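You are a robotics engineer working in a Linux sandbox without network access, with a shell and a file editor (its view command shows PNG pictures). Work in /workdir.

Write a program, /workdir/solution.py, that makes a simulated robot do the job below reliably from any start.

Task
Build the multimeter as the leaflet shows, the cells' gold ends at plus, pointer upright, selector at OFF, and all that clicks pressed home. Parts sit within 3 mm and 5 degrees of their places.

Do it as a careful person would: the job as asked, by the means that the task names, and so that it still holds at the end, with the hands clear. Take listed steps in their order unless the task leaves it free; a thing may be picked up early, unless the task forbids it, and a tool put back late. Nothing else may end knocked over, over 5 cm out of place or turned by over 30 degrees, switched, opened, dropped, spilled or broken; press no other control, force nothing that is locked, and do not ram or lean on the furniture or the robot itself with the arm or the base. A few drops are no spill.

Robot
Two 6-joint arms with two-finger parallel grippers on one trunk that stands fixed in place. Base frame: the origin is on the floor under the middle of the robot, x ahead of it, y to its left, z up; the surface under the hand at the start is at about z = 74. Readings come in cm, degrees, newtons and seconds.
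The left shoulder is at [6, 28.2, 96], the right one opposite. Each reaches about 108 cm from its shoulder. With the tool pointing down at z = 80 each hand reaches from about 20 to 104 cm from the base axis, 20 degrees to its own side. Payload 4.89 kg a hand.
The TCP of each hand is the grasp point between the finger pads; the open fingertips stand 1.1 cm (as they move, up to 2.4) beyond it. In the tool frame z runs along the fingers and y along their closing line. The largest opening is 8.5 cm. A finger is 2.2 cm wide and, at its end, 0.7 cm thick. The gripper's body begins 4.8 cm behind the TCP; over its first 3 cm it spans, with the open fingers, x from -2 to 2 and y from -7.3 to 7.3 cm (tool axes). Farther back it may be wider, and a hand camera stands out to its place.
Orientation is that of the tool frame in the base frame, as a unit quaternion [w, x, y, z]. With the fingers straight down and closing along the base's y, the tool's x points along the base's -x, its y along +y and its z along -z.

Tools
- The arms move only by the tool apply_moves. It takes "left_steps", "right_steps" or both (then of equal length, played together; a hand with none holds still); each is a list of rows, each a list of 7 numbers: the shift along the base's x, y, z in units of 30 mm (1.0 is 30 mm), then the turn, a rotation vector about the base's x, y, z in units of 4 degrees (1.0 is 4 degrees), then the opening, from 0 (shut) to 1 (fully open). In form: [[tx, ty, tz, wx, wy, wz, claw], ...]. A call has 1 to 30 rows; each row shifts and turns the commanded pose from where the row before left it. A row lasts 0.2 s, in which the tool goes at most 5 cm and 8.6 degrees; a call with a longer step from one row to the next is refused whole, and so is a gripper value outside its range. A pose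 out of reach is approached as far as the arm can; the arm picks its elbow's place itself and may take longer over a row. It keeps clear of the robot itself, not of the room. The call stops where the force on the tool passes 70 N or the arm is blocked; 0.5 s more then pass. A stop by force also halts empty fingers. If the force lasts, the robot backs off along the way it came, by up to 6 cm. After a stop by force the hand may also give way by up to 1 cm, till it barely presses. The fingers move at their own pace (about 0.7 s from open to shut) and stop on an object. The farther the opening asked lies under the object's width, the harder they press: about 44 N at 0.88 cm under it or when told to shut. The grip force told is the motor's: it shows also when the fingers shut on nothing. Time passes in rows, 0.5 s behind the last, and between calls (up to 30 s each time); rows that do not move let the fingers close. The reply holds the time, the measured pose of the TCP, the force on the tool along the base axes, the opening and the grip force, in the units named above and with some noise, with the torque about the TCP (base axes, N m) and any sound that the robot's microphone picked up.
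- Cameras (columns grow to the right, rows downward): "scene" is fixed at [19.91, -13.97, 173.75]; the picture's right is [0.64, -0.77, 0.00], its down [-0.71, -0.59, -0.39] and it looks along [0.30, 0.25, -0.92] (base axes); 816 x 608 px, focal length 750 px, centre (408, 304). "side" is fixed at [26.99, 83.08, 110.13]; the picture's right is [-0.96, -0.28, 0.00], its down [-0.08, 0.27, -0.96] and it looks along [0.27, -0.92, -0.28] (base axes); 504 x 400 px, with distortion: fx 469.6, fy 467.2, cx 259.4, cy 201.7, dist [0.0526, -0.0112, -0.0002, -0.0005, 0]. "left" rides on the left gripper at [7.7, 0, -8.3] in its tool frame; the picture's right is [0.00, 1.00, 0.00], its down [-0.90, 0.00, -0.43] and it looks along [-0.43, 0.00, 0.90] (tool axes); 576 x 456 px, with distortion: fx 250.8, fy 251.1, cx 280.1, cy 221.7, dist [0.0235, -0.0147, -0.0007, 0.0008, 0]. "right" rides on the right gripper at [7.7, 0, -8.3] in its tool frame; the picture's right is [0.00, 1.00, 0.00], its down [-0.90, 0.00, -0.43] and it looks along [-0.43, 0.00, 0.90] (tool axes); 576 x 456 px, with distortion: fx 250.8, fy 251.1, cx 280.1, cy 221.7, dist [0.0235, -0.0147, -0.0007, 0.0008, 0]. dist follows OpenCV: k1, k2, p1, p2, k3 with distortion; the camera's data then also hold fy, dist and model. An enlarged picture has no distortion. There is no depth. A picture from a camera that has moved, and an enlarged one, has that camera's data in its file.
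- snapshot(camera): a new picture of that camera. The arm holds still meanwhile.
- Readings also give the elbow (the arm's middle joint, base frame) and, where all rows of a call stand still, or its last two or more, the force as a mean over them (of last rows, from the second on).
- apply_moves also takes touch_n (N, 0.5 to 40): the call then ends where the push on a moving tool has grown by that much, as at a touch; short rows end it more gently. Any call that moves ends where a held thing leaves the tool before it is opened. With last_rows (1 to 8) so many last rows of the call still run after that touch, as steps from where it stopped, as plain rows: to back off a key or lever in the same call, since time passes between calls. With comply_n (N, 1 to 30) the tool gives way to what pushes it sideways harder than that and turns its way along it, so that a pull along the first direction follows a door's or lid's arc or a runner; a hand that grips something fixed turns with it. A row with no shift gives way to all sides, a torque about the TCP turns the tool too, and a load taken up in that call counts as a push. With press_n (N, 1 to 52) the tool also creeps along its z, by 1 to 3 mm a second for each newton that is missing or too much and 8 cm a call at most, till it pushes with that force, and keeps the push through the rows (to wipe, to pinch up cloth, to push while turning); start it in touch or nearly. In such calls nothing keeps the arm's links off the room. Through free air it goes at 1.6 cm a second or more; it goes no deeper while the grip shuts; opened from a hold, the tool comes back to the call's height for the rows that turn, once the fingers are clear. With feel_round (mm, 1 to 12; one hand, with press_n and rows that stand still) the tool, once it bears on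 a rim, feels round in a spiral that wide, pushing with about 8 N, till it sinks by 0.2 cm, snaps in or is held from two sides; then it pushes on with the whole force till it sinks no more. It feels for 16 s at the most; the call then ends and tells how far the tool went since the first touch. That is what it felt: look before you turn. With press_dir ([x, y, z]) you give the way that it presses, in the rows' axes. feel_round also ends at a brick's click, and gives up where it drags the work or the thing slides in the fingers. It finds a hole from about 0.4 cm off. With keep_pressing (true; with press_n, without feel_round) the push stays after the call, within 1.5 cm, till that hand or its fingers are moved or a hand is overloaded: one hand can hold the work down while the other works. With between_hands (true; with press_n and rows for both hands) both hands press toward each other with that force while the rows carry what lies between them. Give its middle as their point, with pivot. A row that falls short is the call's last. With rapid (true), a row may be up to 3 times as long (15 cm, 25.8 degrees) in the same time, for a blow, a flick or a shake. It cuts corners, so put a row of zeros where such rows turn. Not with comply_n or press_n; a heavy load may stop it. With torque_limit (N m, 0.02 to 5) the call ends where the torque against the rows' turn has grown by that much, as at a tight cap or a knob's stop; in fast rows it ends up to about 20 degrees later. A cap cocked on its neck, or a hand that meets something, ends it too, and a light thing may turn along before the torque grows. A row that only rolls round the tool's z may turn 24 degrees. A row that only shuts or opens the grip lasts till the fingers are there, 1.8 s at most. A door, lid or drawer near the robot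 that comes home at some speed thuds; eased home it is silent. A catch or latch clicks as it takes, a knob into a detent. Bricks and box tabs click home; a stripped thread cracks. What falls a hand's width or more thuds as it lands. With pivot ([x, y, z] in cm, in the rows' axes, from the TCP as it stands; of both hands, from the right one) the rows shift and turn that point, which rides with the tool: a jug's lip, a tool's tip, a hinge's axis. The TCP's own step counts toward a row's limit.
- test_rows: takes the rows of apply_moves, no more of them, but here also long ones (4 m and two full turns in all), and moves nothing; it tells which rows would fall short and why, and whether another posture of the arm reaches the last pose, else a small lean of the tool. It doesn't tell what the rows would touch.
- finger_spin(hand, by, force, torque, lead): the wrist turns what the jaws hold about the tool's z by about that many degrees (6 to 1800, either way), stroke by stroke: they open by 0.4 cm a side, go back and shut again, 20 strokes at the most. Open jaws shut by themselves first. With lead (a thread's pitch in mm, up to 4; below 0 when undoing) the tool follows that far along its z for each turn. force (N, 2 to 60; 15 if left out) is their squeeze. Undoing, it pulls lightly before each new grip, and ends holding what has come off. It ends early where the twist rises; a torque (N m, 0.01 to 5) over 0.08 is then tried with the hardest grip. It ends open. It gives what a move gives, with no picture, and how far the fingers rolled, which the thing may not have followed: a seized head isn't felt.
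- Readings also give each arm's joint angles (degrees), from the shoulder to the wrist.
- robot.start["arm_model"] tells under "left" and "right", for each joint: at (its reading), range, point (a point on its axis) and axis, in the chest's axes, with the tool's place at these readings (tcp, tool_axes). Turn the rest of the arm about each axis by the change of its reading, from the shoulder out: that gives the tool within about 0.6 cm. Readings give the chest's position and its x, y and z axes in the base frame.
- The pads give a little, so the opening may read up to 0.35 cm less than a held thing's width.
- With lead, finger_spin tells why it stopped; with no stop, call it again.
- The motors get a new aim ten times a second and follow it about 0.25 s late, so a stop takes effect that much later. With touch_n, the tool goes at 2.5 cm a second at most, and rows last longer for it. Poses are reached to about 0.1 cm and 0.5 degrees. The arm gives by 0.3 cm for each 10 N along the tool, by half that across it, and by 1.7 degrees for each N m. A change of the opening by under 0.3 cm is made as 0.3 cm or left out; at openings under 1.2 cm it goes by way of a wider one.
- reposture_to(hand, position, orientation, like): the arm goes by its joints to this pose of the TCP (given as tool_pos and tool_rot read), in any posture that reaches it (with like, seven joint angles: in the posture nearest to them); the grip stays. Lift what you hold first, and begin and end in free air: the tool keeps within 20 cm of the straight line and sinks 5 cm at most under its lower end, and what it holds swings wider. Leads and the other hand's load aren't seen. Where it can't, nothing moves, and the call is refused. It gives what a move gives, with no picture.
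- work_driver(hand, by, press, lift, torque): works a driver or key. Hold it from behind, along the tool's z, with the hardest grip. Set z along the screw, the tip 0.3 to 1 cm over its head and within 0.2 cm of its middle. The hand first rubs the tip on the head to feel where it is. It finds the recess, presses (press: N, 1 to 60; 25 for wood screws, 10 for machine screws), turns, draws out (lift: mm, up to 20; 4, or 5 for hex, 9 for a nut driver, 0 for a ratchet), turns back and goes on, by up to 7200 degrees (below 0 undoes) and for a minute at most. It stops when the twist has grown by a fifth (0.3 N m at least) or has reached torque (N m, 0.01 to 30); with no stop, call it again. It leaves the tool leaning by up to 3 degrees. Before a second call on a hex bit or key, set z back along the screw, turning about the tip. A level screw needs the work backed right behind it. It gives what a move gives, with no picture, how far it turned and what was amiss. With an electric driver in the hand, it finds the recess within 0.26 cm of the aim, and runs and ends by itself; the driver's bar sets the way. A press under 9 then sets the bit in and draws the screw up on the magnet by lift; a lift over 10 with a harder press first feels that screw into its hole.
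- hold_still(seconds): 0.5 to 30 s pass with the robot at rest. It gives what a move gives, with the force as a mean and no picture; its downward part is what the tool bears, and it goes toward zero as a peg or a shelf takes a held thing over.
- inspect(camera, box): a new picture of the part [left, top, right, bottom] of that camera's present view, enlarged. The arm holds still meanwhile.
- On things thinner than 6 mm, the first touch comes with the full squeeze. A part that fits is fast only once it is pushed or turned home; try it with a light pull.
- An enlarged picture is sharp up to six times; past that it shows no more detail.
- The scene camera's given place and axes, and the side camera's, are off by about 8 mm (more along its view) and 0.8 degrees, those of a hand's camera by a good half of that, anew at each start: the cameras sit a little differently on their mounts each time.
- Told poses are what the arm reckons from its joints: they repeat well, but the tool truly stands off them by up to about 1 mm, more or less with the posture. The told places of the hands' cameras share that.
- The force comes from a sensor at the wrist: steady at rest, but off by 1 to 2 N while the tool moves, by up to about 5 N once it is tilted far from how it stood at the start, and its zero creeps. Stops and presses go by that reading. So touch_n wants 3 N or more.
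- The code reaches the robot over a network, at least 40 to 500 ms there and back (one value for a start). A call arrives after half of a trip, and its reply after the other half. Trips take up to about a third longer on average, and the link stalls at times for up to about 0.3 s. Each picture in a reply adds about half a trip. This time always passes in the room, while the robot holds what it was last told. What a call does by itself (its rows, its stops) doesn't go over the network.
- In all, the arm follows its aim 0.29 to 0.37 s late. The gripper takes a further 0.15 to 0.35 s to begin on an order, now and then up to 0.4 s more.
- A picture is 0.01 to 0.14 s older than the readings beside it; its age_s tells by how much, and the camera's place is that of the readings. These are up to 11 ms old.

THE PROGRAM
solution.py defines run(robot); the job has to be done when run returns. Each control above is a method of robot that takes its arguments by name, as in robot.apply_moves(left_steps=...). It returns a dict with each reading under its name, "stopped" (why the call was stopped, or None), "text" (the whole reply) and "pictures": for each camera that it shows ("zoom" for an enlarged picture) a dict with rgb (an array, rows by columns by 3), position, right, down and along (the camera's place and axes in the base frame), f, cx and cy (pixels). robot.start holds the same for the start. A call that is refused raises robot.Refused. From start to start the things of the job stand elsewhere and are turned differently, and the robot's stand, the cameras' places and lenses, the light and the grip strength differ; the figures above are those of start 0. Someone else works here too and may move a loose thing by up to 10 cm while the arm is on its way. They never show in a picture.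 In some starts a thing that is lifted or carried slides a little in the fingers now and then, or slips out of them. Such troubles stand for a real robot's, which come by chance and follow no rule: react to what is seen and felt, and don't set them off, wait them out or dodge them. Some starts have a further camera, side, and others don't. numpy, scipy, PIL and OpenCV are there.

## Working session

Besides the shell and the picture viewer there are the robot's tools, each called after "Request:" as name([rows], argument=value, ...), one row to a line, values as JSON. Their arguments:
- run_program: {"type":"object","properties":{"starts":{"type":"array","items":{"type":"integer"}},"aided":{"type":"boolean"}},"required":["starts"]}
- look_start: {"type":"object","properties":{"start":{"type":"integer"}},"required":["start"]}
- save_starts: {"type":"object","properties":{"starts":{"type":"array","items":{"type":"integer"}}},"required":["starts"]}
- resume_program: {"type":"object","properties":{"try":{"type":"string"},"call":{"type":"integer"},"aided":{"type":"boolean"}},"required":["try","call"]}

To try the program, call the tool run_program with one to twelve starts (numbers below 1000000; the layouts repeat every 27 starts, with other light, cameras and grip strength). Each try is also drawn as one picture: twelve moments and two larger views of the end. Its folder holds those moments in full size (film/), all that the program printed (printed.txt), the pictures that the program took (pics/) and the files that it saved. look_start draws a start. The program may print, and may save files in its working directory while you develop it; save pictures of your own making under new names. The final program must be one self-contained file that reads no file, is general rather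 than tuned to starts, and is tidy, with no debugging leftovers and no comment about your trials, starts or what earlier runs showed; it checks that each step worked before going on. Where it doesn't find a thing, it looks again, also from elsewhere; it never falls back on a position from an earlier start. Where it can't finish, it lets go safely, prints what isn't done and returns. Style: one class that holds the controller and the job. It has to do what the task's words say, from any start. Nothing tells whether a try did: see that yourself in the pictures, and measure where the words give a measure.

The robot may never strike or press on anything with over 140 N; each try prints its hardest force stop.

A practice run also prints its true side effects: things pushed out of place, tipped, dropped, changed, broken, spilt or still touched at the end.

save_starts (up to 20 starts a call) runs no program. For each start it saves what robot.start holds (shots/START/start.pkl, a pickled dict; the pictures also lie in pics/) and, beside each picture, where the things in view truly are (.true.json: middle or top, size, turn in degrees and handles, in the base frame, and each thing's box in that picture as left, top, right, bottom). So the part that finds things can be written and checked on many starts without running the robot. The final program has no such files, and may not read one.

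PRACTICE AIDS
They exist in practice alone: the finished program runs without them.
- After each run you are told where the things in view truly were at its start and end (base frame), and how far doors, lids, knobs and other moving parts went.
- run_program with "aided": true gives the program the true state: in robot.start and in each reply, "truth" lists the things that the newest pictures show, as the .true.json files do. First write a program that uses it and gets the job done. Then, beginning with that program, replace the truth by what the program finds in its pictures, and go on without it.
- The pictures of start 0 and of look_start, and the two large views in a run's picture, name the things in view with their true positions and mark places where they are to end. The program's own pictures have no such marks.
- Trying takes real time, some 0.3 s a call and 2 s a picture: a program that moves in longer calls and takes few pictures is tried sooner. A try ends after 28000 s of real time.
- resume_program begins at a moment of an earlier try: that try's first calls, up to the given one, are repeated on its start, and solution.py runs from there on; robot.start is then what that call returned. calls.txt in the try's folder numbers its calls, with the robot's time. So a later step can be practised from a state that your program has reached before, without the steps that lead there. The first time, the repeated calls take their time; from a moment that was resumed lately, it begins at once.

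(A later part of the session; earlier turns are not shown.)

```bash
cd /workdir; cat src/a_geo.py src/b_kit.py
```

```text
"""Builds the multimeter kit with two arms. Lengths are in cm, angles in degrees."""
import functools
import itertools
import re
from types import SimpleNamespace as Record

import cv2
import numpy as np
from scipy.spatial.transform import Rotation

X, Y, Z = np.eye(3)


# ---------------------------------------------------------------- rigid motions

def turn(axis, angle):
    return Rotation.from_rotvec(np.radians(angle) * np.asarray(axis, float)).as_matrix()


def frame(place=(0, 0, 0), axes=np.eye(3)):
    pose = np.eye(4)
    pose[:3, :3], pose[:3, 3] = axes, place
    return pose


def inverse(pose):
    return frame(-pose[:3, :3].T @ pose[:3, 3], pose[:3, :3].T)


def carry(pose, points):
    return np.asarray(points, float) @ pose[:3, :3].T + pose[:3, 3]


def shifted(pose, shift):
    return frame(pose[:3, 3] + shift, pose[:3, :3])


def turned(pose, spin, about):
    return frame(about + spin @ (pose[:3, 3] - about), Rotation.from_matrix(spin @ pose[:3, :3]).as_matrix())


def unit(vectors):
    return vectors / (np.linalg.norm(vectors, axis=-1, keepdims=True) + 1e-12)


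def rotation_vector(axes):
    return np.degrees(Rotation.from_matrix(axes).as_rotvec())


def turn_between(one, other):
    return np.linalg.norm(rotation_vector(one[:3, :3] @ other[:3, :3].T))


def angle_between(a, b):
    return np.degrees(np.arccos(np.clip(np.sum(unit(a) * unit(b), -1), -1, 1)))


def swing(a, b):
    """The shortest turn that takes direction a to direction b."""
    axis = np.cross(a, b)
    if np.linalg.norm(axis) < 1e-6:
        axis = np.cross(a, X if abs(a[0]) < 0.7 else Y)
    return turn(unit(axis), angle_between(a, b))


# ---------------------------------------------------------------- shapes

def box(tone, x, y, z, bevel=0.0, flat=False):
    """A block over three ranges; a number stands for a range about zero. Flat ones are print."""
    ranges = np.array([(-r / 2, r / 2) if np.isscalar(r) else sorted(r) for r in (x, y, z)], float)
    return Record(tone=tone, round=False, centre=ranges.mean(1), half=np.ptp(ranges, axis=1) / 2,
                  axes=np.eye(3), bevel=bevel * np.ones(3), flat=flat)


def rod(tone, diameter, span, at=(0, 0), bevel=0.0, flat=False, along=Z):
    """A cylinder that spans a range along z (placed at x, y) or along x (placed at y, z)."""
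    axes = np.eye(3) if along[2] else np.array([Y, Z, X]).T
    half = np.array([diameter / 2, diameter / 2, abs(span[1] - span[0]) / 2])
    return Record(tone=tone, round=True, centre=axes @ [*at, np.mean(span)], half=half,
                  axes=axes, bevel=bevel * np.ones(3), flat=flat)


def walls(tone, length, width, thick, z, at=(0, 0), bevel=0.0):
    x, y = at
    return [wall for s in (-1, 1) for wall in (
        box(tone, (x - length / 2, x + length / 2), (y + s * width / 2, y + s * (width / 2 - thick)), z, bevel),
        box(tone, (x + s * length / 2, x + s * (length / 2 - thick)), (y - width / 2, y + width / 2), z, bevel))]


def stack(solids):
    return Record(**{key: np.array([getattr(s, key) for s in solids]) for key in vars(solids[0])})


def placed(solids, pose):
    return Record(**{**vars(solids), 'centre': carry(pose, solids.centre), 'axes': pose[:3, :3] @ solids.axes})


def joined(groups):
    return Record(**{key: np.concatenate([getattr(g, key) for g in groups]) for key in vars(groups[0])})


def chosen(group, which):
    return Record(**{key: value[which] for key, value in vars(group).items()})


def gaps(solids, points):
    """Signed distances, solids by points."""
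    axes = solids.axes.transpose(0, 2, 1)
    local = np.abs(axes.astype('f4') @ points.T.astype('f4') - (axes @ solids.centre[..., None]).astype('f4'))
    curved = solids.round
    local[curved, 0] = np.hypot(local[curved, 0], local[curved, 1])
    local[curved, 1] = -9
    over = local - solids.half[..., None].astype('f4')
    return np.sqrt(np.sum(np.maximum(over, 0) ** 2, 1)) + np.minimum(over.max(1), 0)


def nearby(solids, point, reach):
    return chosen(solids, ~solids.flat & (gaps(solids, point[None])[:, 0] < reach))


def depths(solids, eye, rays):
    """How many ray lengths from the eye each solid begins (solids by rays), inf for a miss."""
    axes, half = solids.axes.transpose(0, 2, 1), solids.half[..., None].astype('f4')
    start = (axes @ (eye - solids.centre)[..., None]).astype('f4')
    way = axes.astype('f4') @ rays.T.astype('f4')
    way[np.abs(way) < 1e-7] = 1e-7
    middle, reach = -start / way, half / np.abs(way)
    curved = solids.round
    if curved.any():
        s, w = start[curved, :2], way[curved, :2]
        square = np.sum(w * w, 1)
        room = (half[curved, 0] ** 2 - (s[:, 0] * w[:, 1] - s[:, 1] * w[:, 0]) ** 2 / square) / square
        middle[curved, :2] = (-np.sum(s * w, 1) / square)[:, None]
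        reach[curved, :2] = np.where(room > 0, np.sqrt(np.abs(room)), -1)[:, None]
    near, far = (middle - reach).max(1), (middle + reach).min(1)
    return np.where((near < far) & (near > 0), near, np.inf)


def spaced(half, step):
    count = max(1, int(round(2 * half / step)))
    return ((np.arange(count) + 0.5) / count * 2 - 1) * half


def edges_of(solid, step):
    """Edge samples: point on the core under the bevel, tangent, the two faces' normals, bevel, and
    whether it is a cylinder's flank, whose outline depends on the eye."""
    rows, half = [], solid.half
    if solid.round:
        bevel = solid.bevel[0]
        for a in np.radians(spaced(180, min(20, np.degrees(step / half[0])))):
            out = np.array([np.cos(a), np.sin(a), 0])
            rows += [(out * (half[0] - bevel) + s * Z * (half[2] - bevel), np.cross(Z, out), out, s * Z, bevel, 0)
                     for s in (-1, 1)]
        if not solid.flat:
            rows += [(z * Z, s * Z, X, -X, half[0], 1) for z in spaced(half[2] - bevel, step) for s in (-1, 1)]
    else:
        for (t, a, b), sa, sb in itertools.product(((X, Y, Z), (Y, Z, X), (Z, X, Y)), (-1, 1), (-1, 1)):
            bevel, length = solid.bevel @ t, half @ t - max(solid.bevel @ a, solid.bevel @ b)
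            corner = (sa * a + sb * b) * (half - bevel)
            if length > 0.04:
                rows += [(corner + u * t, t, sa * a, sb * b, bevel, 0) for u in spaced(length, step)]
    core, tangent, one, two, radius, flank = (np.array(column) for column in zip(*rows))
    axes = solid.axes.T
    return Record(core=core @ axes + solid.centre, tangent=tangent @ axes, one=one @ axes, two=two @ axes,
                  radius=radius, flank=flank > 0, tone=np.full(len(rows), solid.tone))


def skin_of(solid, step):
    """Points all over a solid's surface."""
    lines = [np.linspace(-h, h, int(np.ceil(2 * h / step)) + 1) for h in solid.half]
    points = np.stack(np.meshgrid(*lines), -1).reshape(-1, 3)
    points = points[(np.abs(points) > solid.half - 1e-6).any(1)]
    if solid.round:
        points[:, :2] = unit(points[:, :2]) * np.abs(points[:, :2]).max(1, keepdims=True)
    return points @ solid.axes.T + solid.centre


def shape(solids, step=0.12):
    """A thing's model: its solids, the edges that show on it and points on its surface."""
    group, shown = stack(solids), []
    for number, solid in enumerate(solids):
        edge = edges_of(solid, step)
        if solid.flat:
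            thin = solid.axes[:, np.argmin(solid.half)]
            outward = thin * np.sign(thin @ solid.centre)
            edge = chosen(edge, np.maximum(edge.one @ outward, edge.two @ outward) > 0.9)
            edge.one = edge.two = np.tile(outward, (len(edge.core), 1))
        elif len(solids) > 1:
            others = chosen(group, (np.arange(len(solids)) != number) & ~group.flat)
            sharp = edge.core + edge.radius[:, None] * (edge.one + edge.two)
            alike = (others.tone == solid.tone)[:, None]
            above, beside, under = (gaps(others, sharp + 0.02 * way) < 0 for way in
                                    (edge.one + edge.two, edge.one - edge.two, edge.two - edge.one))
            edge = chosen(edge, edge.flank | ~(above | (beside | under) & alike).any(0))
        shown.append(edge)
    return completed(group, joined(shown), np.concatenate([skin_of(s, 2 * step) for s in solids if not s.flat]))


def completed(solids, edges, skin):
    middle, bulk = (skin.min(0) + skin.max(0)) / 2, np.argmax(solids.half.prod(1) * ~solids.flat)
    return Record(solids=solids, edges=edges, skin=skin, middle=middle, bulk=chosen(solids, bulk),
                  radius=float(np.linalg.norm(skin - middle, axis=1).max()))


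def merged(pieces):
    """One model made of several, each at its pose."""
    edges = [Record(**{**vars(model.edges), 'core': carry(pose, model.edges.core),
                       **{key: getattr(model.edges, key) @ pose[:3, :3].T for key in ('tangent', 'one', 'two')}})
             for model, pose in pieces]
    return completed(joined([placed(model.solids, pose) for model, pose in pieces]), joined(edges),
                     np.concatenate([carry(pose, model.skin) for model, pose in pieces]))


# ---------------------------------------------------------------- the kit and the bench

MAT, TABLE, WOOD, RED, BLUE, GOLD, ORANGE, GREEN, WHITE, STEEL, GREY, SLATE, DARK, BLACK = range(14)
PAIR = (-1, 1)


def around(middle, width):
    return middle - width / 2, middle + width / 2


def disc(tone, diameter, z, at=(0, 0)):
    return rod(tone, diameter, around(z, 0.01), at, flat=True)


def cradle(tone, x, y, gap, width, bed, top):
    """A U-shaped holder for something that lies along x."""
    return [box(tone, around(x, 0.42), around(y, gap), (0.1, bed), 0.03)] + [
        box(tone, around(x, 0.6), (y + s * gap / 2, y + s * width / 2), (0.1, top), 0.04) for s in PAIR]


def case_solids():
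    solids = [box(DARK, 12.3, 17.0, (0.01, 0.4))] + walls(DARK, 12.4, 17.1, 0.2, (0.01, 1.0))
    solids += walls(DARK, 5.4, 2.3, 0.24, (0.1, 1.0), (0, -4.52)) + walls(DARK, 4.16, 2.56, 0.24, (0.1, 0.9), (0, 4.6))
    solids += [box(STEEL, around(x, 0.2), around(-6.85, 0.9), (0.1, 1.9)) for x in (-5.39, 0, 5.39)]
    for s in PAIR:
        solids += [box(DARK, 12.1, around(2.755 * s, 0.22), (0.1, 0.9))]
        for at, shoulder, top in (((4.7 * s, 0), 1.18, 1.9), ((4.4 * s, 6.6), 2.18, 2.9)):
            solids += [rod(DARK, 0.8, (0.1, shoulder), at, 0.02), rod(DARK, 0.41, (0.1, top), at, 0.14)]
        for x in (0.8, 4.6):
            solids += cradle(DARK, s * x, -6.85, 1.52, 2.12, 0.64, 1.57)
    return solids


def board_solids():
    solids = [box(GREEN, 10.4, 4.2, (0, 0.31), 0.02), rod(STEEL, 0.6, (0.1, 3.3), (-0.3, 0), 0.15),
              rod(WHITE, 1.93, (0.1, 0.71), (-3.1, -1.0)), disc(GREEN, 1.48, 0.71, (-3.1, -1.0))]
    solids += walls(WHITE, 1.93, 1.93, 0.22, (0.1, 0.71), (2.7, 0))
    solids += [disc(GOLD, 0.26, 0.31, (1.55 * np.sin(a) - 0.3, 1.55 * np.cos(a))) for a in np.radians(range(0, 360, 20))]
    return solids + [part for x in (-4.65, -2.25) for part in cradle(STEEL, x, 1.2, 0.7, 1.32, 0.7, 1.05)]


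def bench_solids():
    """The mat with its wooden holders, and the tray, peg board and spools beside it."""
    solids = [box(MAT, 66, (-19.5, 13.5), (-0.9, 0), 0.15), box(WOOD, around(-25.5, 6.5), (-7.4, 5.3), (-0.1, 0.33)),
              box(WOOD, (-28.1, -12.95), around(-14, 3.14), (-0.1, 0.35)),
              box(WOOD, (10.3, 27.55), around(-15.5, 2.74), (-0.1, 0.35)),
              box(WOOD, (35.7, 56), (-9.7, -1.9), (-0.9, -0.45))]
    solids += walls(WOOD, 20.3, 22, 0.45, (-0.9, 2.65), (45.85, 9.1))
    for s in PAIR:
        solids += [box(WOOD, around(2.5 * s - 25.5, 0.8), (-7.2, 5.2), (-0.8, 1.28), 0.08),
                   rod(WOOD, 1.8, (0.1, 1.2), (23.5 + 2.5 * s, -15.5)), rod(WOOD, 1.6, (-0.8, 3.3), (42.9 + 3.9 * s, -6.3)),
                   rod(ORANGE, 5.1, (-0.9, -0.65), (41.9 + 3.9 * s, -16.1)), rod(STEEL, 4.3, (-0.8, 3.6), (41.9 + 3.9 * s, -16.1)),
                   rod(ORANGE, 5.1, (3.5, 3.8), (41.9 + 3.9 * s, -16.1))]
        solids += cradle(WOOD, 15.05 + 1.2 * s, -15.5, 0.72, 1.26, 0.8, 1.15)
        for x in (-25, -16):
            solids += cradle(WOOD, x + 1.6 * s, -14, 1.52, 2.08, 0.89, 1.64)
    return solids


def jack_solids(tone):
    return [rod(tone, 1.4, (0.7, 1.9), bevel=0.08), rod(GOLD, 0.77, (0, 1.0), bevel=0.12), disc(BLACK, 0.42, 1.9)]


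def room_solids(bench, leaflet, brink):
    """All that stands fixed: the bench, its table, the walls, a cloth, the leaning leaflet, the robot's
    trunk, and the floor that shows beyond the table's brink."""
    ground = stack([box(MAT, 66, (-19.5, 13.5), (-6, -0.01)), box(TABLE, 160, (-24, 50), (-6, -0.9)),
                    box(WHITE, (61.5, 70), 160, (-6, 120)), box(WHITE, 200, (42, 50), (-6, 120)),
                    rod(BLUE, 21, (-1, 3.5), (-35, 27))])
    return joined([placed(SHAPES['bench'].solids, bench), placed(ground, bench),
                   placed(stack([box(WHITE, 80, (0, 12), (0, 31))]), leaflet @ frame(axes=turn(X, -30))),
                   placed(stack([box(GREY, 160, (-30, 0.3), (0.02, 0.04), flat=True)]), brink),
                   stack([box(DARK, (-20, 16), 120, (70, 80)), rod(DARK, 7, (80, 170), (-9, 0))])])


CELL = shape([rod(BLUE, 1.45, (-2.5, 1.0), bevel=0.03), rod(GOLD, 1.45, (1.0, 2.38), bevel=0.03),
              rod(STEEL, 0.56, (2.0, 2.5), bevel=0.03)])
SHAPES = dict(
    case=shape(case_solids(), 0.25),
    first_cell=CELL, second_cell=CELL,
    movement=shape([box(GREY, 3.6, 1.98, (0, 1.6), 0.08), rod(GOLD, 0.4, (1.0, 2.68), (0, -0.4), 0.1)]
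                   + [box(ORANGE, 1.78, around(0.99 * s, 0.01), (0.42, 1.2), flat=True) for s in PAIR]),
    battery=shape([box(RED, 4.8, 1.7, (0, 2.6), 0.1)], 0.15),
    board=shape(board_solids(), 0.15),
    trimmer=shape([box(BLUE, 1.4, 1.4, (0, 1.3), 0.06), rod(STEEL, 0.6, (1.0, 2.98), bevel=0.14)], 0.1),
    buzzer=shape([rod(BLACK, 1.4, (0, 1.4), bevel=0.08), disc(STEEL, 0.25, 1.4)], 0.1),
    fuse=shape([rod(WHITE, 0.56, (-1.5, 1.5))] + [rod(STEEL, 0.6, (s, 1.58 * s), bevel=0.03) for s in PAIR], 0.1),
    rotor=shape([rod(WHITE, 2.46, (0, 1.2))] + [disc(BLACK, 0.65, z) for z in (-0.001, 1.2)]),
    scale=shape([box(WHITE, 10.4, 4.4, (0, 0.25), 0.02), disc(BLACK, 0.64, 0.25, (0, -1.4))]
                + [disc(BLACK, 0.5, 0.25, (4.4 * s, 1.0)) for s in PAIR], 0.15),
    pointer=shape([rod(RED, 1.3, (0, 0.9), bevel=0.03), box(RED, 0.15, (0, 3.3), (0.16, 0.29)), disc(RED, 0.46, -0.001)], 0.1),
    panel=shape([box(BLACK, 11.7, 5.2, (0, 3.2), 0.03), disc(RED, 1.92, 3.2, (4.6, 1.3)), disc(BLACK, 1.92, 3.2, (4.6, -1.3))]
                + [disc(BLACK, 0.72, 3.2, (x, 0)) for x in (-0.3, 2.7)], 0.2),
    window=shape(walls(GREY, 11.7, 5.2, 0.24, (0, 4.38), bevel=0.02) + [box(GREY, 11.3, 4.8, (4.1, 4.3))], 0.25),
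    cover=shape([box(DARK, 11.7, 5.2, (0, 3.2), 0.03), box(DARK, 4.7, 1.2, (1.0, 4.3), 0.08)], 0.2),
    red_jack=shape(jack_solids(RED), 0.1),
    black_jack=shape(jack_solids(BLACK), 0.1),
    wheel=shape([rod(GOLD, 1.7, (0, 1.4), bevel=0.1), disc(GOLD, 0.68, -0.001)], 0.1),
    selector=shape([rod(SLATE, 3.4, (0, 1.1), bevel=0.08), box(SLATE, 0.9, 3.15, (0.5, 2.12), 0.08),
                    box(WHITE, 0.21, (0.3, 1.5), around(2.12, 0.01), flat=True)]),
    bench=shape(bench_solids(), 0.5))


# ---------------------------------------------------------------- the gripper

FULL_WIDTH = 8.53
CAMERA = np.array([7.7, 0, -8.3])


def tip_reach(width):
    """How far the fingertips stand beyond the TCP at this opening."""
    return np.sqrt(5.749 ** 2 - (width / 2 - 0.57) ** 2) - 3.35


def pad_solids(width):
    tip = tip_reach(width)
    return [box(tone, 2.2, (s * (width / 2 + a), s * (width / 2 + b)), (tip - 3.75, tip), (0, 0.5, 0))
            for s in PAIR for tone, a, b in ((BLACK, 0, 0.155), (GREY, 0.155, 0.655))]


def gripper_solids(width):
    tip, inner = tip_reach(width), width / 2
    solids = pad_solids(width)
    for s in PAIR:
        solids += [box(BLACK, 1.6, (s * (inner + 0.6), s * (inner + 1.3)), (tip - 4.5, tip - 0.6)),
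                   box(BLACK, 2.8, (s * (inner + 0.4), s * (inner + 2.6)), (tip - 6.0, tip - 3.4))]
    return solids + [box(BLACK, 4, 2 * (4.9 + 0.28 * width), (-8.5, -4.6)), rod(BLACK, 8.4, (-24, -6.5)),
                     box(BLACK, (-5.6, 0), 4, (-12.5, -8.3))]


def camera_solid():
    return box(BLACK, (5.6, 10.6), 4.4, (-13, -7.4))
```

```bash
cd /workdir; cat src/c_fit.py; cat st.py; cat t3.py; cat t9.py; cat build.sh; cat ed.py
```

```text
# ---------------------------------------------------------------- fitting models to pictures

FINE = (0.14, 0.1, 0.07, 0.05, 0.04)


def pixels(view, points):
    local = (points - view.pose[:3, 3]) @ view.pose[:3, :3]
    return local[..., :2] / np.maximum(local[..., 2:], 1e-3) * view.focal + view.centre


def rays_through(view, spots):
    local = (np.asarray(spots, float) - view.centre) / view.focal
    return np.concatenate([local, np.ones_like(local[..., :1])], -1) @ view.pose[:3, :3].T


def within(view, spots, margin=2):
    return ((spots > margin) & (spots < np.array(view.image.shape[1::-1]) - 1 - margin)).all(-1)


def sample(image, spots):
    flat = spots.reshape(len(spots), -1, 2).astype('f4')
    values = cv2.remap(image, flat, None, cv2.INTER_LINEAR, borderMode=cv2.BORDER_REPLICATE)
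    return values.reshape(spots.shape[:-1] + image.shape[2:])


def outline(model, pose, view, screens):
    """The model's edges as this view sees them: points, the directions across and along them, and
    their tones. Screens are other solids that may hide them."""
    edge, eye = model.edges, carry(inverse(pose), view.pose[:3, 3])
    sight = unit(eye - edge.core)
    first, second = np.sum(edge.one * sight, 1), np.sum(edge.two * sight, 1)
    across = unit(np.cross(edge.tangent, sight))
    across[(np.sum(across * (edge.one + edge.two), 1) < 0) & ~edge.flank] *= -1
    rim = (first * second < 0) | edge.flank
    points = edge.core + edge.radius[:, None] * np.where(rim[:, None], across, unit(edge.one + edge.two))
    keep = ((np.maximum(first, second) > 0.05) | edge.flank) & (np.abs(np.sum(edge.tangent * sight, 1)) < 0.97)
    seen = Record(points=carry(pose, points), across=across @ pose[:3, :3].T, along=edge.tangent @ pose[:3, :3].T,
                  rim=rim, print=np.sum(edge.one * edge.two, 1) > 0.9, tone=edge.tone)
    seen = chosen(seen, keep & within(view, pixels(view, seen.points), 4))
    eye = view.pose[:3, 3]
    own = placed(chosen(model.solids, ~model.solids.flat), pose)
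    rays = seen.points + 0.04 * seen.across * seen.rim[:, None] - eye
    clear = depths(own, eye, rays).min(0) > 1 - 0.12 / np.linalg.norm(rays, axis=1)
    if screens is not None and len(screens.half):
        for side in (-0.06, 0.06):
            rays = seen.points + side * seen.across - eye
            clear &= depths(screens, eye, rays).min(0) > 1 - 0.25 / np.linalg.norm(rays, axis=1)
    return chosen(seen, clear)


def edge_offsets(view, seen, window):
    """How far across each model edge the picture's edge lies, and how distinct that is (0 to 1)."""
    pixel = np.median((seen.points - view.pose[:3, 3]) @ view.pose[:3, 2]) / view.focal
    window = max(window, 2.5 * pixel)
    step = max(0.8 * pixel, window / 14)
    offsets = np.arange(-np.ceil(window / step) - 2, np.ceil(window / step) + 3) * step
    points = (seen.points[:, None, None] + offsets[:, None, None] * seen.across[:, None, None]
              + np.array([-2, 0, 2])[:, None] * pixel * seen.along[:, None, None])
    colours = sample(view.image, pixels(view, points)).mean(2)
    contrast = np.linalg.norm(colours[:, 2:] - colours[:, :-2], axis=2)
    left, middle, right = contrast[:, :-2], contrast[:, 1:-1], contrast[:, 2:]
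    offsets = offsets[2:-2]
    strength = middle / (colours[:, 2:-2].mean(2) + 25)
    merit = np.sqrt(strength) * np.exp(-(offsets / window) ** 2) * ((middle >= left) & (middle > right))
    best = np.arange(len(merit)), merit.argmax(1)
    between = 0.5 * (right - left)[best] / np.maximum((2 * middle - left - right)[best], 1e-6)
    distinct = np.clip((strength[best] - 0.035) / 0.15, 0, 1) * (merit[best] > 0)
    return offsets[best[1]] + np.clip(between, -0.5, 0.5) * step, distinct, pixel


def nudged(pose, change, about):
    """The pose after a small shift and a small turn (radians) about a point, in the base's axes."""
    return shifted(turned(pose, Rotation.from_rotvec(change[3:]).as_matrix(), about), change[:3])


def robust_solve(rows, offsets, weights, scale, stiffness, pull):
    """Least squares that plays down outliers, with springs that pull the unknowns toward given values."""
    change = np.zeros(rows.shape[1])
    for spread in (3 * scale, 2 * scale, scale, scale):
        trust = weights / (1 + ((offsets - rows @ change) / spread) ** 2) ** 2 / (3 * scale) ** 2
        change = np.linalg.solve(rows.T @ (rows * trust[:, None]) + stiffness,
                                 rows.T @ (offsets * trust) + stiffness @ pull)
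    return change


def slides(view, seen, reach, count):
    """The shifts across the line of sight that lay these edges best on the picture's edges."""
    if len(seen.points) < 3:
        return []
    spots = pixels(view, seen.points)
    normals = unit(pixels(view, seen.points + 0.01 * seen.across) - spots)
    depth = np.median((seen.points - view.pose[:3, 3]) @ view.pose[:3, 2])
    radius = reach * view.focal / depth
    step = max(1.5, radius / 20)
    image = np.log(cv2.GaussianBlur(view.image, (0, 0), 0.6 * step) + 25)
    line = np.arange(-radius, radius + step, step)
    shifts = np.stack(np.meshgrid(line, line), -1).reshape(-1, 1, 2)
    few = slice(None, None, 1 + len(spots) // 250)
    ahead, behind = (sample(image, spots[few] + s * step * normals[few] + shifts) for s in PAIR)
    merit = np.minimum(np.linalg.norm(ahead - behind, axis=2), 0.5).mean(1)
    merit *= 1 - 0.1 * np.sum(shifts[:, 0] ** 2, 1) / radius ** 2
    merit = merit.reshape(len(line), -1).astype('f4')
    peaks = np.flatnonzero(merit >= cv2.dilate(merit, np.ones((3, 3), 'u1')))
    best = peaks[np.argsort(-merit.flat[peaks])[:count]]
    return list(shifts[best, 0] @ view.pose[:3, :2].T * depth / view.focal)


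def body(model, pose, give=(5, 60), axes=np.eye(3)):
    """A model to be fitted. Give tells how far it may be off, in cm and degrees along the given axes."""
    shift, spin = (np.ones(3) * amount for amount in give)
    stiffness = np.zeros((6, 6))
    stiffness[:3, :3] = axes / shift ** 2 @ axes.T
    stiffness[3:, 3:] = axes / np.radians(spin) ** 2 @ axes.T
    return Record(model=model, pose=pose, expected=pose, stiffness=stiffness, match=0.0, count=0)


def rig(views, give=(0.001, 0.001)):
    """Views whose cameras are off by the same unknown amount. Each may carry fixed bodies as marks."""
    return Record(views=[Record(**vars(view)) for view in views], offset=np.eye(4),
                  stiffness=np.diag(np.repeat([give[0], np.radians(give[1])], 3) ** -2.0))


def adjust(bodies, rigs, windows, screens=None):
    """Fits bodies and cameras together to the edges in the pictures, in ever narrower windows.
    Each body's match is then the share of its edges that the pictures show where they should be;
    its support weighs those shown against those missing, marks and holes most."""
    size = 6 * (len(bodies) + len(rigs))
    for window in windows:
        rows, offsets, weights, hits = [np.zeros((0, size))], [[]], [[]], [[np.zeros((2, 0))] for _ in bodies]
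        middles = [carry(b.pose, b.model.middle) for b in bodies]
        solids = [placed(chosen(b.model.solids, ~b.model.solids.flat), b.pose) for b in bodies]
        for r, cameras in enumerate(rigs, len(bodies)):
            for view in cameras.views:
                for k, thing in enumerate(bodies + getattr(view, 'marks', [])):
                    others = [s for j, s in enumerate(solids) if j != k] + [view.hand] + [screens] * (screens is not None)
                    seen = outline(thing.model, thing.pose, view, joined(others) if k < len(bodies) else None)
                    if len(seen.points) < 3:
                        continue
                    offset, distinct, pixel = edge_offsets(view, seen, window)
                    row = np.zeros((len(offset), size))
                    lever = np.cross(seen.points - view.pose[:3, 3], seen.across)
                    row[:, 6 * r:6 * r + 6] = -np.hstack([seen.across @ view.pose[:3, :3], lever @ view.pose[:3, :3]])
                    if k < len(bodies):
                        row[:, 6 * k:6 * k + 6] = np.hstack([seen.across, np.cross(seen.points - middles[k], seen.across)])
                        hit = (np.abs(offset) < 0.025 + 0.6 * pixel) & (distinct > 0.1)
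                        hits[k].append(np.array([hit, seen.print])[:, seen.rim | seen.print])
                    rows.append(row)
                    offsets.append(offset)
                    weights.append(distinct * np.where(seen.rim | seen.print, 1, 0.3) / (1 + (pixel / 0.03) ** 2))
        stiffness, pull = np.zeros((size, size)), []
        for k, item in enumerate(bodies + rigs):
            stiffness[6 * k:6 * k + 6, 6 * k:6 * k + 6] = item.stiffness
        for thing, middle in zip(bodies, middles):
            pull += [carry(thing.expected, thing.model.middle) - middle,
                     np.radians(rotation_vector(thing.expected[:3, :3] @ thing.pose[:3, :3].T))]
        for cameras in rigs:
            pull += [-cameras.offset[:3, 3], -np.radians(rotation_vector(cameras.offset[:3, :3]))]
        change = robust_solve(np.vstack(rows), np.concatenate(offsets), np.concatenate(weights), max(window / 3, 0.012),
                              stiffness, np.concatenate(pull)).reshape(-1, 6)
        for thing, middle, step, found in zip(bodies, middles, change, hits):
            hit, printed = np.hstack(found)
            thing.pose, thing.count = nudged(thing.pose, step, middle), len(hit)
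            thing.match, thing.support = hit.sum() / (len(hit) + 3), np.sum((hit - 0.4) * (1 + 2 * printed))
        for cameras, step in zip(rigs, change[len(bodies):]):
            step = nudged(np.eye(4), step, np.zeros(3))
            cameras.offset = cameras.offset @ step
            for view in cameras.views:
                view.pose = view.pose @ step


def lock_on(thing, view, screens, reach):
    """The best of several fits of a body to one view, begun where it is and at the likeliest shifts."""
    seen, fits = outline(thing.model, thing.pose, view, joined([screens, view.hand])), []
    for shift in [0 * Z] + slides(view, seen, reach, 3):
        fits.append(Record(**{**vars(thing), 'pose': shifted(thing.pose, shift)}))
        adjust(fits[-1:], [rig([view])], FINE, screens)
    return max(fits, key=lambda fit: fit.match)


def fit_together(base, thing, views):
    """Fits a base and a thing on or over it to two cameras' views, the second of which may be a little off."""
    def attempt(base, thing, views, windows):
        bodies = [Record(**vars(base)), Record(**vars(thing))]
        adjust(bodies, [rig(views[:1]), rig(views[1:], (0.1, 0.3))], windows)
        return bodies

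    plain = attempt(base, thing, views, (0.2,) + FINE)
    cover = placed(chosen(thing.model.solids, ~thing.model.solids.flat), thing.pose)
    first, second = (lock_on(base, view, cover, 2.0) for view in views)
    change = first.pose @ inverse(second.pose)
    views = [views[0], Record(**{**vars(views[1]), 'pose': change @ views[1].pose})]
    under = placed(chosen(base.model.solids, ~base.model.solids.flat), first.pose)
    tries = [attempt(first, lock_on(thing, view, under, 0.8), views, FINE) for view in views]
    return max([plain] + tries, key=lambda bodies: sum(one.match for one in bodies) + 0.03 * (bodies is plain))


def agreement(model, pose, views):
    """The mean distinctness of the picture's edges right where the model has its edges."""
    marks = []
    for view in views:
        seen = outline(model, pose, view, None)
        offset, distinct, pixel = edge_offsets(view, seen, 0.04)
        marks.append(distinct * np.exp(-(offset / (0.01 + 0.5 * pixel)) ** 2))
    return np.concatenate(marks).mean()


def mount_from_pads(views):
    """How a hand's camera sits off its told place, from pictures of its own finger pads."""
    best = None
    for depth in np.linspace(-1.2, 1.2, 9):
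        pads, first = views[0].marks[0], Record(**{**vars(views[0]), 'pose': views[0].pose @ frame(depth * Z)})
        start = frame(depth * Z - slides(first, outline(pads.model, pads.pose, first, None), 1.2, 1)[0] @ first.pose[:3, :3])
        cameras = rig(views, (0.5, 0.7))
        for view in cameras.views:
            view.pose = view.pose @ start
        adjust([], [cameras], (0.15, 0.1, 0.07, 0.05, 0.04, 0.03))
        merit = np.mean([agreement(view.marks[0].model, view.marks[0].pose, [view]) for view in cameras.views])
        if best is None or merit > best[0]:
            best = merit, start @ cameras.offset
    return best[1]
from lib import *
def load(run,n=None):
    s=int(run.split('start')[1]); fs=sorted(glob.glob('runs/%s/state_*.pkl'%run)); f=[x for x in fs if n is None or int(x[-8:-4])<=n][-1]
    start=pickle.load(open('shots/%d/start.pkl'%(s if s<40 else s%27),'rb'))
    m=MeterBuilder(Record(start=start,Refused=KeyError)); vars(m).update(pickle.load(open(f,'rb')))
    m.brink=brink_of(run)
    m.models['case']=merged([(SHAPES['case'],np.eye(4))]+[(SHAPES[k],m.seated[k] if isinstance(m.seated,dict) else SEATS[k].pose) for k in m.seated]); return m
def unpack(d):
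    V=[]
    for v in d['views']:
        v=Record(**v); v.rgb=cv2.imdecode(v.jpg,1)[...,::-1]; v.image=cv2.GaussianBlur(v.rgb.astype('f4'),(0,0),.8); V.append(v)
    return V
def brink_of(run):
    f='v/brink_%s.pkl'%run
    try: return pickle.load(open(f,'rb'))
    except Exception: pass
    d=pickle.load(open(sorted(glob.glob('runs/%s/*survey.pkl'%run))[0],'rb')); b=d.get('brink')
    if b is None: b=find_border(unpack(d),d['bench'],(-26,-20),lambda logs: logs[...,1]-logs[...,0])
    pickle.dump(b,open(f,'wb')); return b
NAMES={'meter case':'case','block battery':'battery','switch rotor':'rotor','scale plate':'scale','round cell':'cell','battery cover':'cover','range board':'board','meter fuse':'fuse','buzzer':'buzzer','zero trimmer':'trimmer','range panel':'panel','range selector':'selector','zero wheel':'wheel','red jack':'red_jack','black jack':'black_jack'}
def scene(f):
    d=pickle.load(open(f,'rb')); m=MeterBuilder.__new__(MeterBuilder); m.bench,m.leaflet,m.brink,m.parts,m.seated=d['bench'],d['leaflet'],brink_of(f.split('/')[1]),d['parts'],d['seated']
    m.models=dict(SHAPES); m.models['case']=merged([(SHAPES['case'],np.eye(4))]+[(SHAPES[k],p) for k,p in m.seated.items()]); return d,m,unpack(d)
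def versus(kind,pose,T):
    T=T['things'] if isinstance(T,dict) else T; c=carry(pose,SHAPES[kind].middle); tt=[t for t in T if NAMES.get(t['name'])==kind or NAMES.get(t['name'])=='cell' and 'cell' in kind]
    if not tt: return None
    t=min(tt,key=lambda t:np.linalg.norm(c-t['centre'])); tilt=angle_between(pose[:3,2],Z); want=90 if 'cell' in kind or kind=='fuse' else t['tilt']
    dt=min(abs(tilt-want),abs(180-tilt-want)) if kind in REVERSIBLE else abs(tilt-want)
    return np.linalg.norm(c-t['centre']),dt
from lib import *
import lib
from t2 import setup,M
NAMES={'meter case':'case','block battery':'battery','switch rotor':'rotor','scale plate':'scale','round cell':'cell','battery cover':'cover','range board':'board','meter fuse':'fuse','buzzer':'buzzer','zero trimmer':'trimmer','range panel':'panel','range selector':'selector','zero wheel':'wheel','red jack':'red_jack','black jack':'black_jack'}
_settle=lib.settle; LOG={}
def settle(fit,views,known):
    flat=rate(fit.model,lying_flat(fit.model,fit.pose,known),views,known,True); LOG[id(fit.model)]=(fit.merit-flat.merit,angle_between(fit.pose[:3,2],Z)); return _settle(fit,views,known)
lib.settle=settle
def run(s,verbose=False):
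    t0=time.time()
    V,B,F,tint=setup(s); B[2,3]=74.95
    Lf=find_leaflet(V[6:],B); known=room_solids(B,Lf); T=truth(s)['things']; found={}; line=[]
    for kinds in LOOKALIKES:
        if kinds[0]=='battery':
            hs=[('left' if 'left' in f else 'right') for f in sorted(glob.glob(rundir(s)+'/g*.pkl'))]; R=[]
            for h in('left','right'):
                W=[mkview(rundir(s)+'/f%d_%s.pkl'%(w,h),M[s,h]) for w in (30,100)]
                for v in W: v.marks=[body(shape(pad_solids(v.width),.1),v.tool)]
                R.append(rig([v for v,k in zip(V,hs) if k==h]+W,(.3,.6)))
            bs=[body(f.model,f.pose,((.5,.5,.02),(.1,.1,3))) for f in found.values()]+[body(SHAPES['bench'],B,((.5,.5,.002),(.01,.01,1)))]
            adjust(bs,R,(.3,.2,.14,.1,.07,.05))
            for v,k in zip(V,hs): v.pose=v.pose@R[k=='right'].offset
            B=bs[-1].pose; known=room_solids(B,Lf)
            for f,b in zip(found.values(),bs): f.pose=b.pose; known=joined([known,placed(f.model.solids,f.pose)])
        fits=tell_apart({k:SHAPES[k] for k in kinds},V[:6],B,known)
        line+=[k+':NONE' for k in kinds if k not in fits]
        for kind,f in fits.items():
            if kind=='case':
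                a,b=[lettering(f.pose@frame(axes=turn(Z,q)),V[:6]) for q in (0,180)]; line.append('L%d/%d'%(a,b))
                if b>a: f.pose=f.pose@frame(axes=turn(Z,180))
            found[kind]=f; known=joined([known,placed(f.model.solids,f.pose)])
            c=middle_of(f); tt=[t for t in T if NAMES[t['name']]==kind or NAMES[t['name']]=='cell' and 'cell' in kind]
            d,ft=LOG[id(f.model)]; tilt=angle_between(f.pose[:3,2],Z)
            if not tt:
                if f.merit<.55 or not f.flat or kind=='pointer' and tilt>5: line.append('%s:m%.2f t%.0f d%.2f'%(kind,f.merit,tilt,d))
                continue
            t=min(tt,key=lambda t:np.linalg.norm(c-t['centre'])); e=c-t['centre']
            lying='cell' in kind or kind=='fuse'; want=90 if lying else t['tilt']
            yaw=(np.degrees(np.arctan2(f.pose[1,0],f.pose[0,0]))-t['yaw']+180)%360-180 if kind in('case','board','scale','panel','selector') and want==0 else 0
            if np.abs(e).max()>.3 or f.merit<.5 or abs(tilt-want)>6 or abs(yaw)>5 or not f.flat: line.append('%s:e%.1f m%.2f t%.0f/%.0f(%.0f d%.2f)'%(kind,np.linalg.norm(e),f.merit,tilt,want,ft,d)+(' YAW%.0f'%yaw if abs(yaw)>5 else ''))
    print(s,'%.0fs'%(time.time()-t0),' | '.join(line),flush=True)
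    pickle.dump((B,Lf,{k:f.pose for k,f in found.items()}),open('v/found%d.pkl'%s,'wb'))
    return V,found
if __name__=='__main__':
    S=[int(a) for a in sys.argv[1:]]
    for s in S: V,found=run(s,len(S)==1)
    if len(S)==1: grid([draw(v,[(f.model,f.pose) for f in found.values()]) for v in V[:6]],3)
from lib import *
for s in map(int,sys.argv[1:]):
    start=pickle.load(open('shots/%d/start.pkl'%s,'rb'))
    m=MeterBuilder(Record(start=start)); m.bench,m.leaflet,m.parts=pickle.load(open('v/found%d.pkl'%s,'rb'))
    out=[]; T0=time.time()
    for k in SEATS:
        if k not in m.parts: m.parts[k]=m.seat_of(k); m.take_over(k); out.append(k+':missing'); continue
        line=''; p=None
        for n in range(4):
            t0=time.time()
            try: p=m.plan(k)
            except RuntimeError as e: line+=' FAIL'; p=None; break
            lean=lambda a:angle_between(a.arm.tool[:3,2],-Z)
            line+=' %s%.1f%s %.0f/%.0f g%.2f/%.2f'%('S' if p.final else 'R',p.cost,p.side[0],lean(p.take),lean(p.put),p.take.gap,p.put.gap)+(' %.0fs'%(time.time()-t0) if time.time()-t0>12 else '')
            if p.final: break
            q=p.put.part; up=np.argmax(np.abs(q[2,:3])); A=swing(q[:3,up]*np.sign(q[2,up]),Z)@q[:3,:3]; c=carry(q,SHAPES[k].middle)
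            m.parts[k]=frame(c*(1,1,0)+m.bench[2,3]*Z-A@SHAPES[k].middle*(1,1,0)-(SHAPES[k].skin@A.T)[:,2].min()*Z,A)
        if len(sys.argv)==2 or p is None or not p.final or n>1 or max(float(x[1:4]) for x in line.split() if x[0] in 'RS')>3: out.append(k+':'+line)
        m.parts[k]=m.seat_of(k); m.take_over(k)
    print(s,'%.0fs'%(time.time()-T0),('\n' if len(sys.argv)==2 else ' | ').join(out),flush=True)
#!/bin/bash
# build.sh final | build.sh dev [LAST kind] [state.pkl]
cd /workdir; cat src/[a-f]_*.py > solution.py
if [ "$1" != final ]; then cat dev.py >> solution.py; echo "LAST='$2'" >> solution.py
 if [ -n "$3" ]; then python3 -c "import sys;print('RESUME=%r'%open('$3','rb').read())" >> solution.py; else echo "RESUME=None" >> solution.py; fi
 [ -f extra.py ] && cat extra.py >> solution.py
fi
python3 -m py_compile solution.py
def sub(f,a,b,n=1):
    f=f if '.' in f else __import__('glob').glob('/workdir/src/%s_*.py'%f)[0]
    s=open(f).read(); assert s.count(a)==n,(f,a[:60],s.count(a)); open(f,'w').write(s.replace(a,b))
def method(name,new,f='/workdir/src/f_job.py',indent='    '):
    import re
    f=f if '.' in f else __import__('glob').glob('/workdir/src/%s_*.py'%f)[0]
    s=open(f).read(); m=re.search(r'^%sdef %s\(.*?(?=\n+(?:%s\S|\S)|\n*\Z)'%(indent,name,indent),s,re.S|re.M); assert m,name
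    open(f,'w').write(s[:m.start()]+new.strip('\n')+s[m.end():])
def func(f,name,new): method(name,new,f,'')
```

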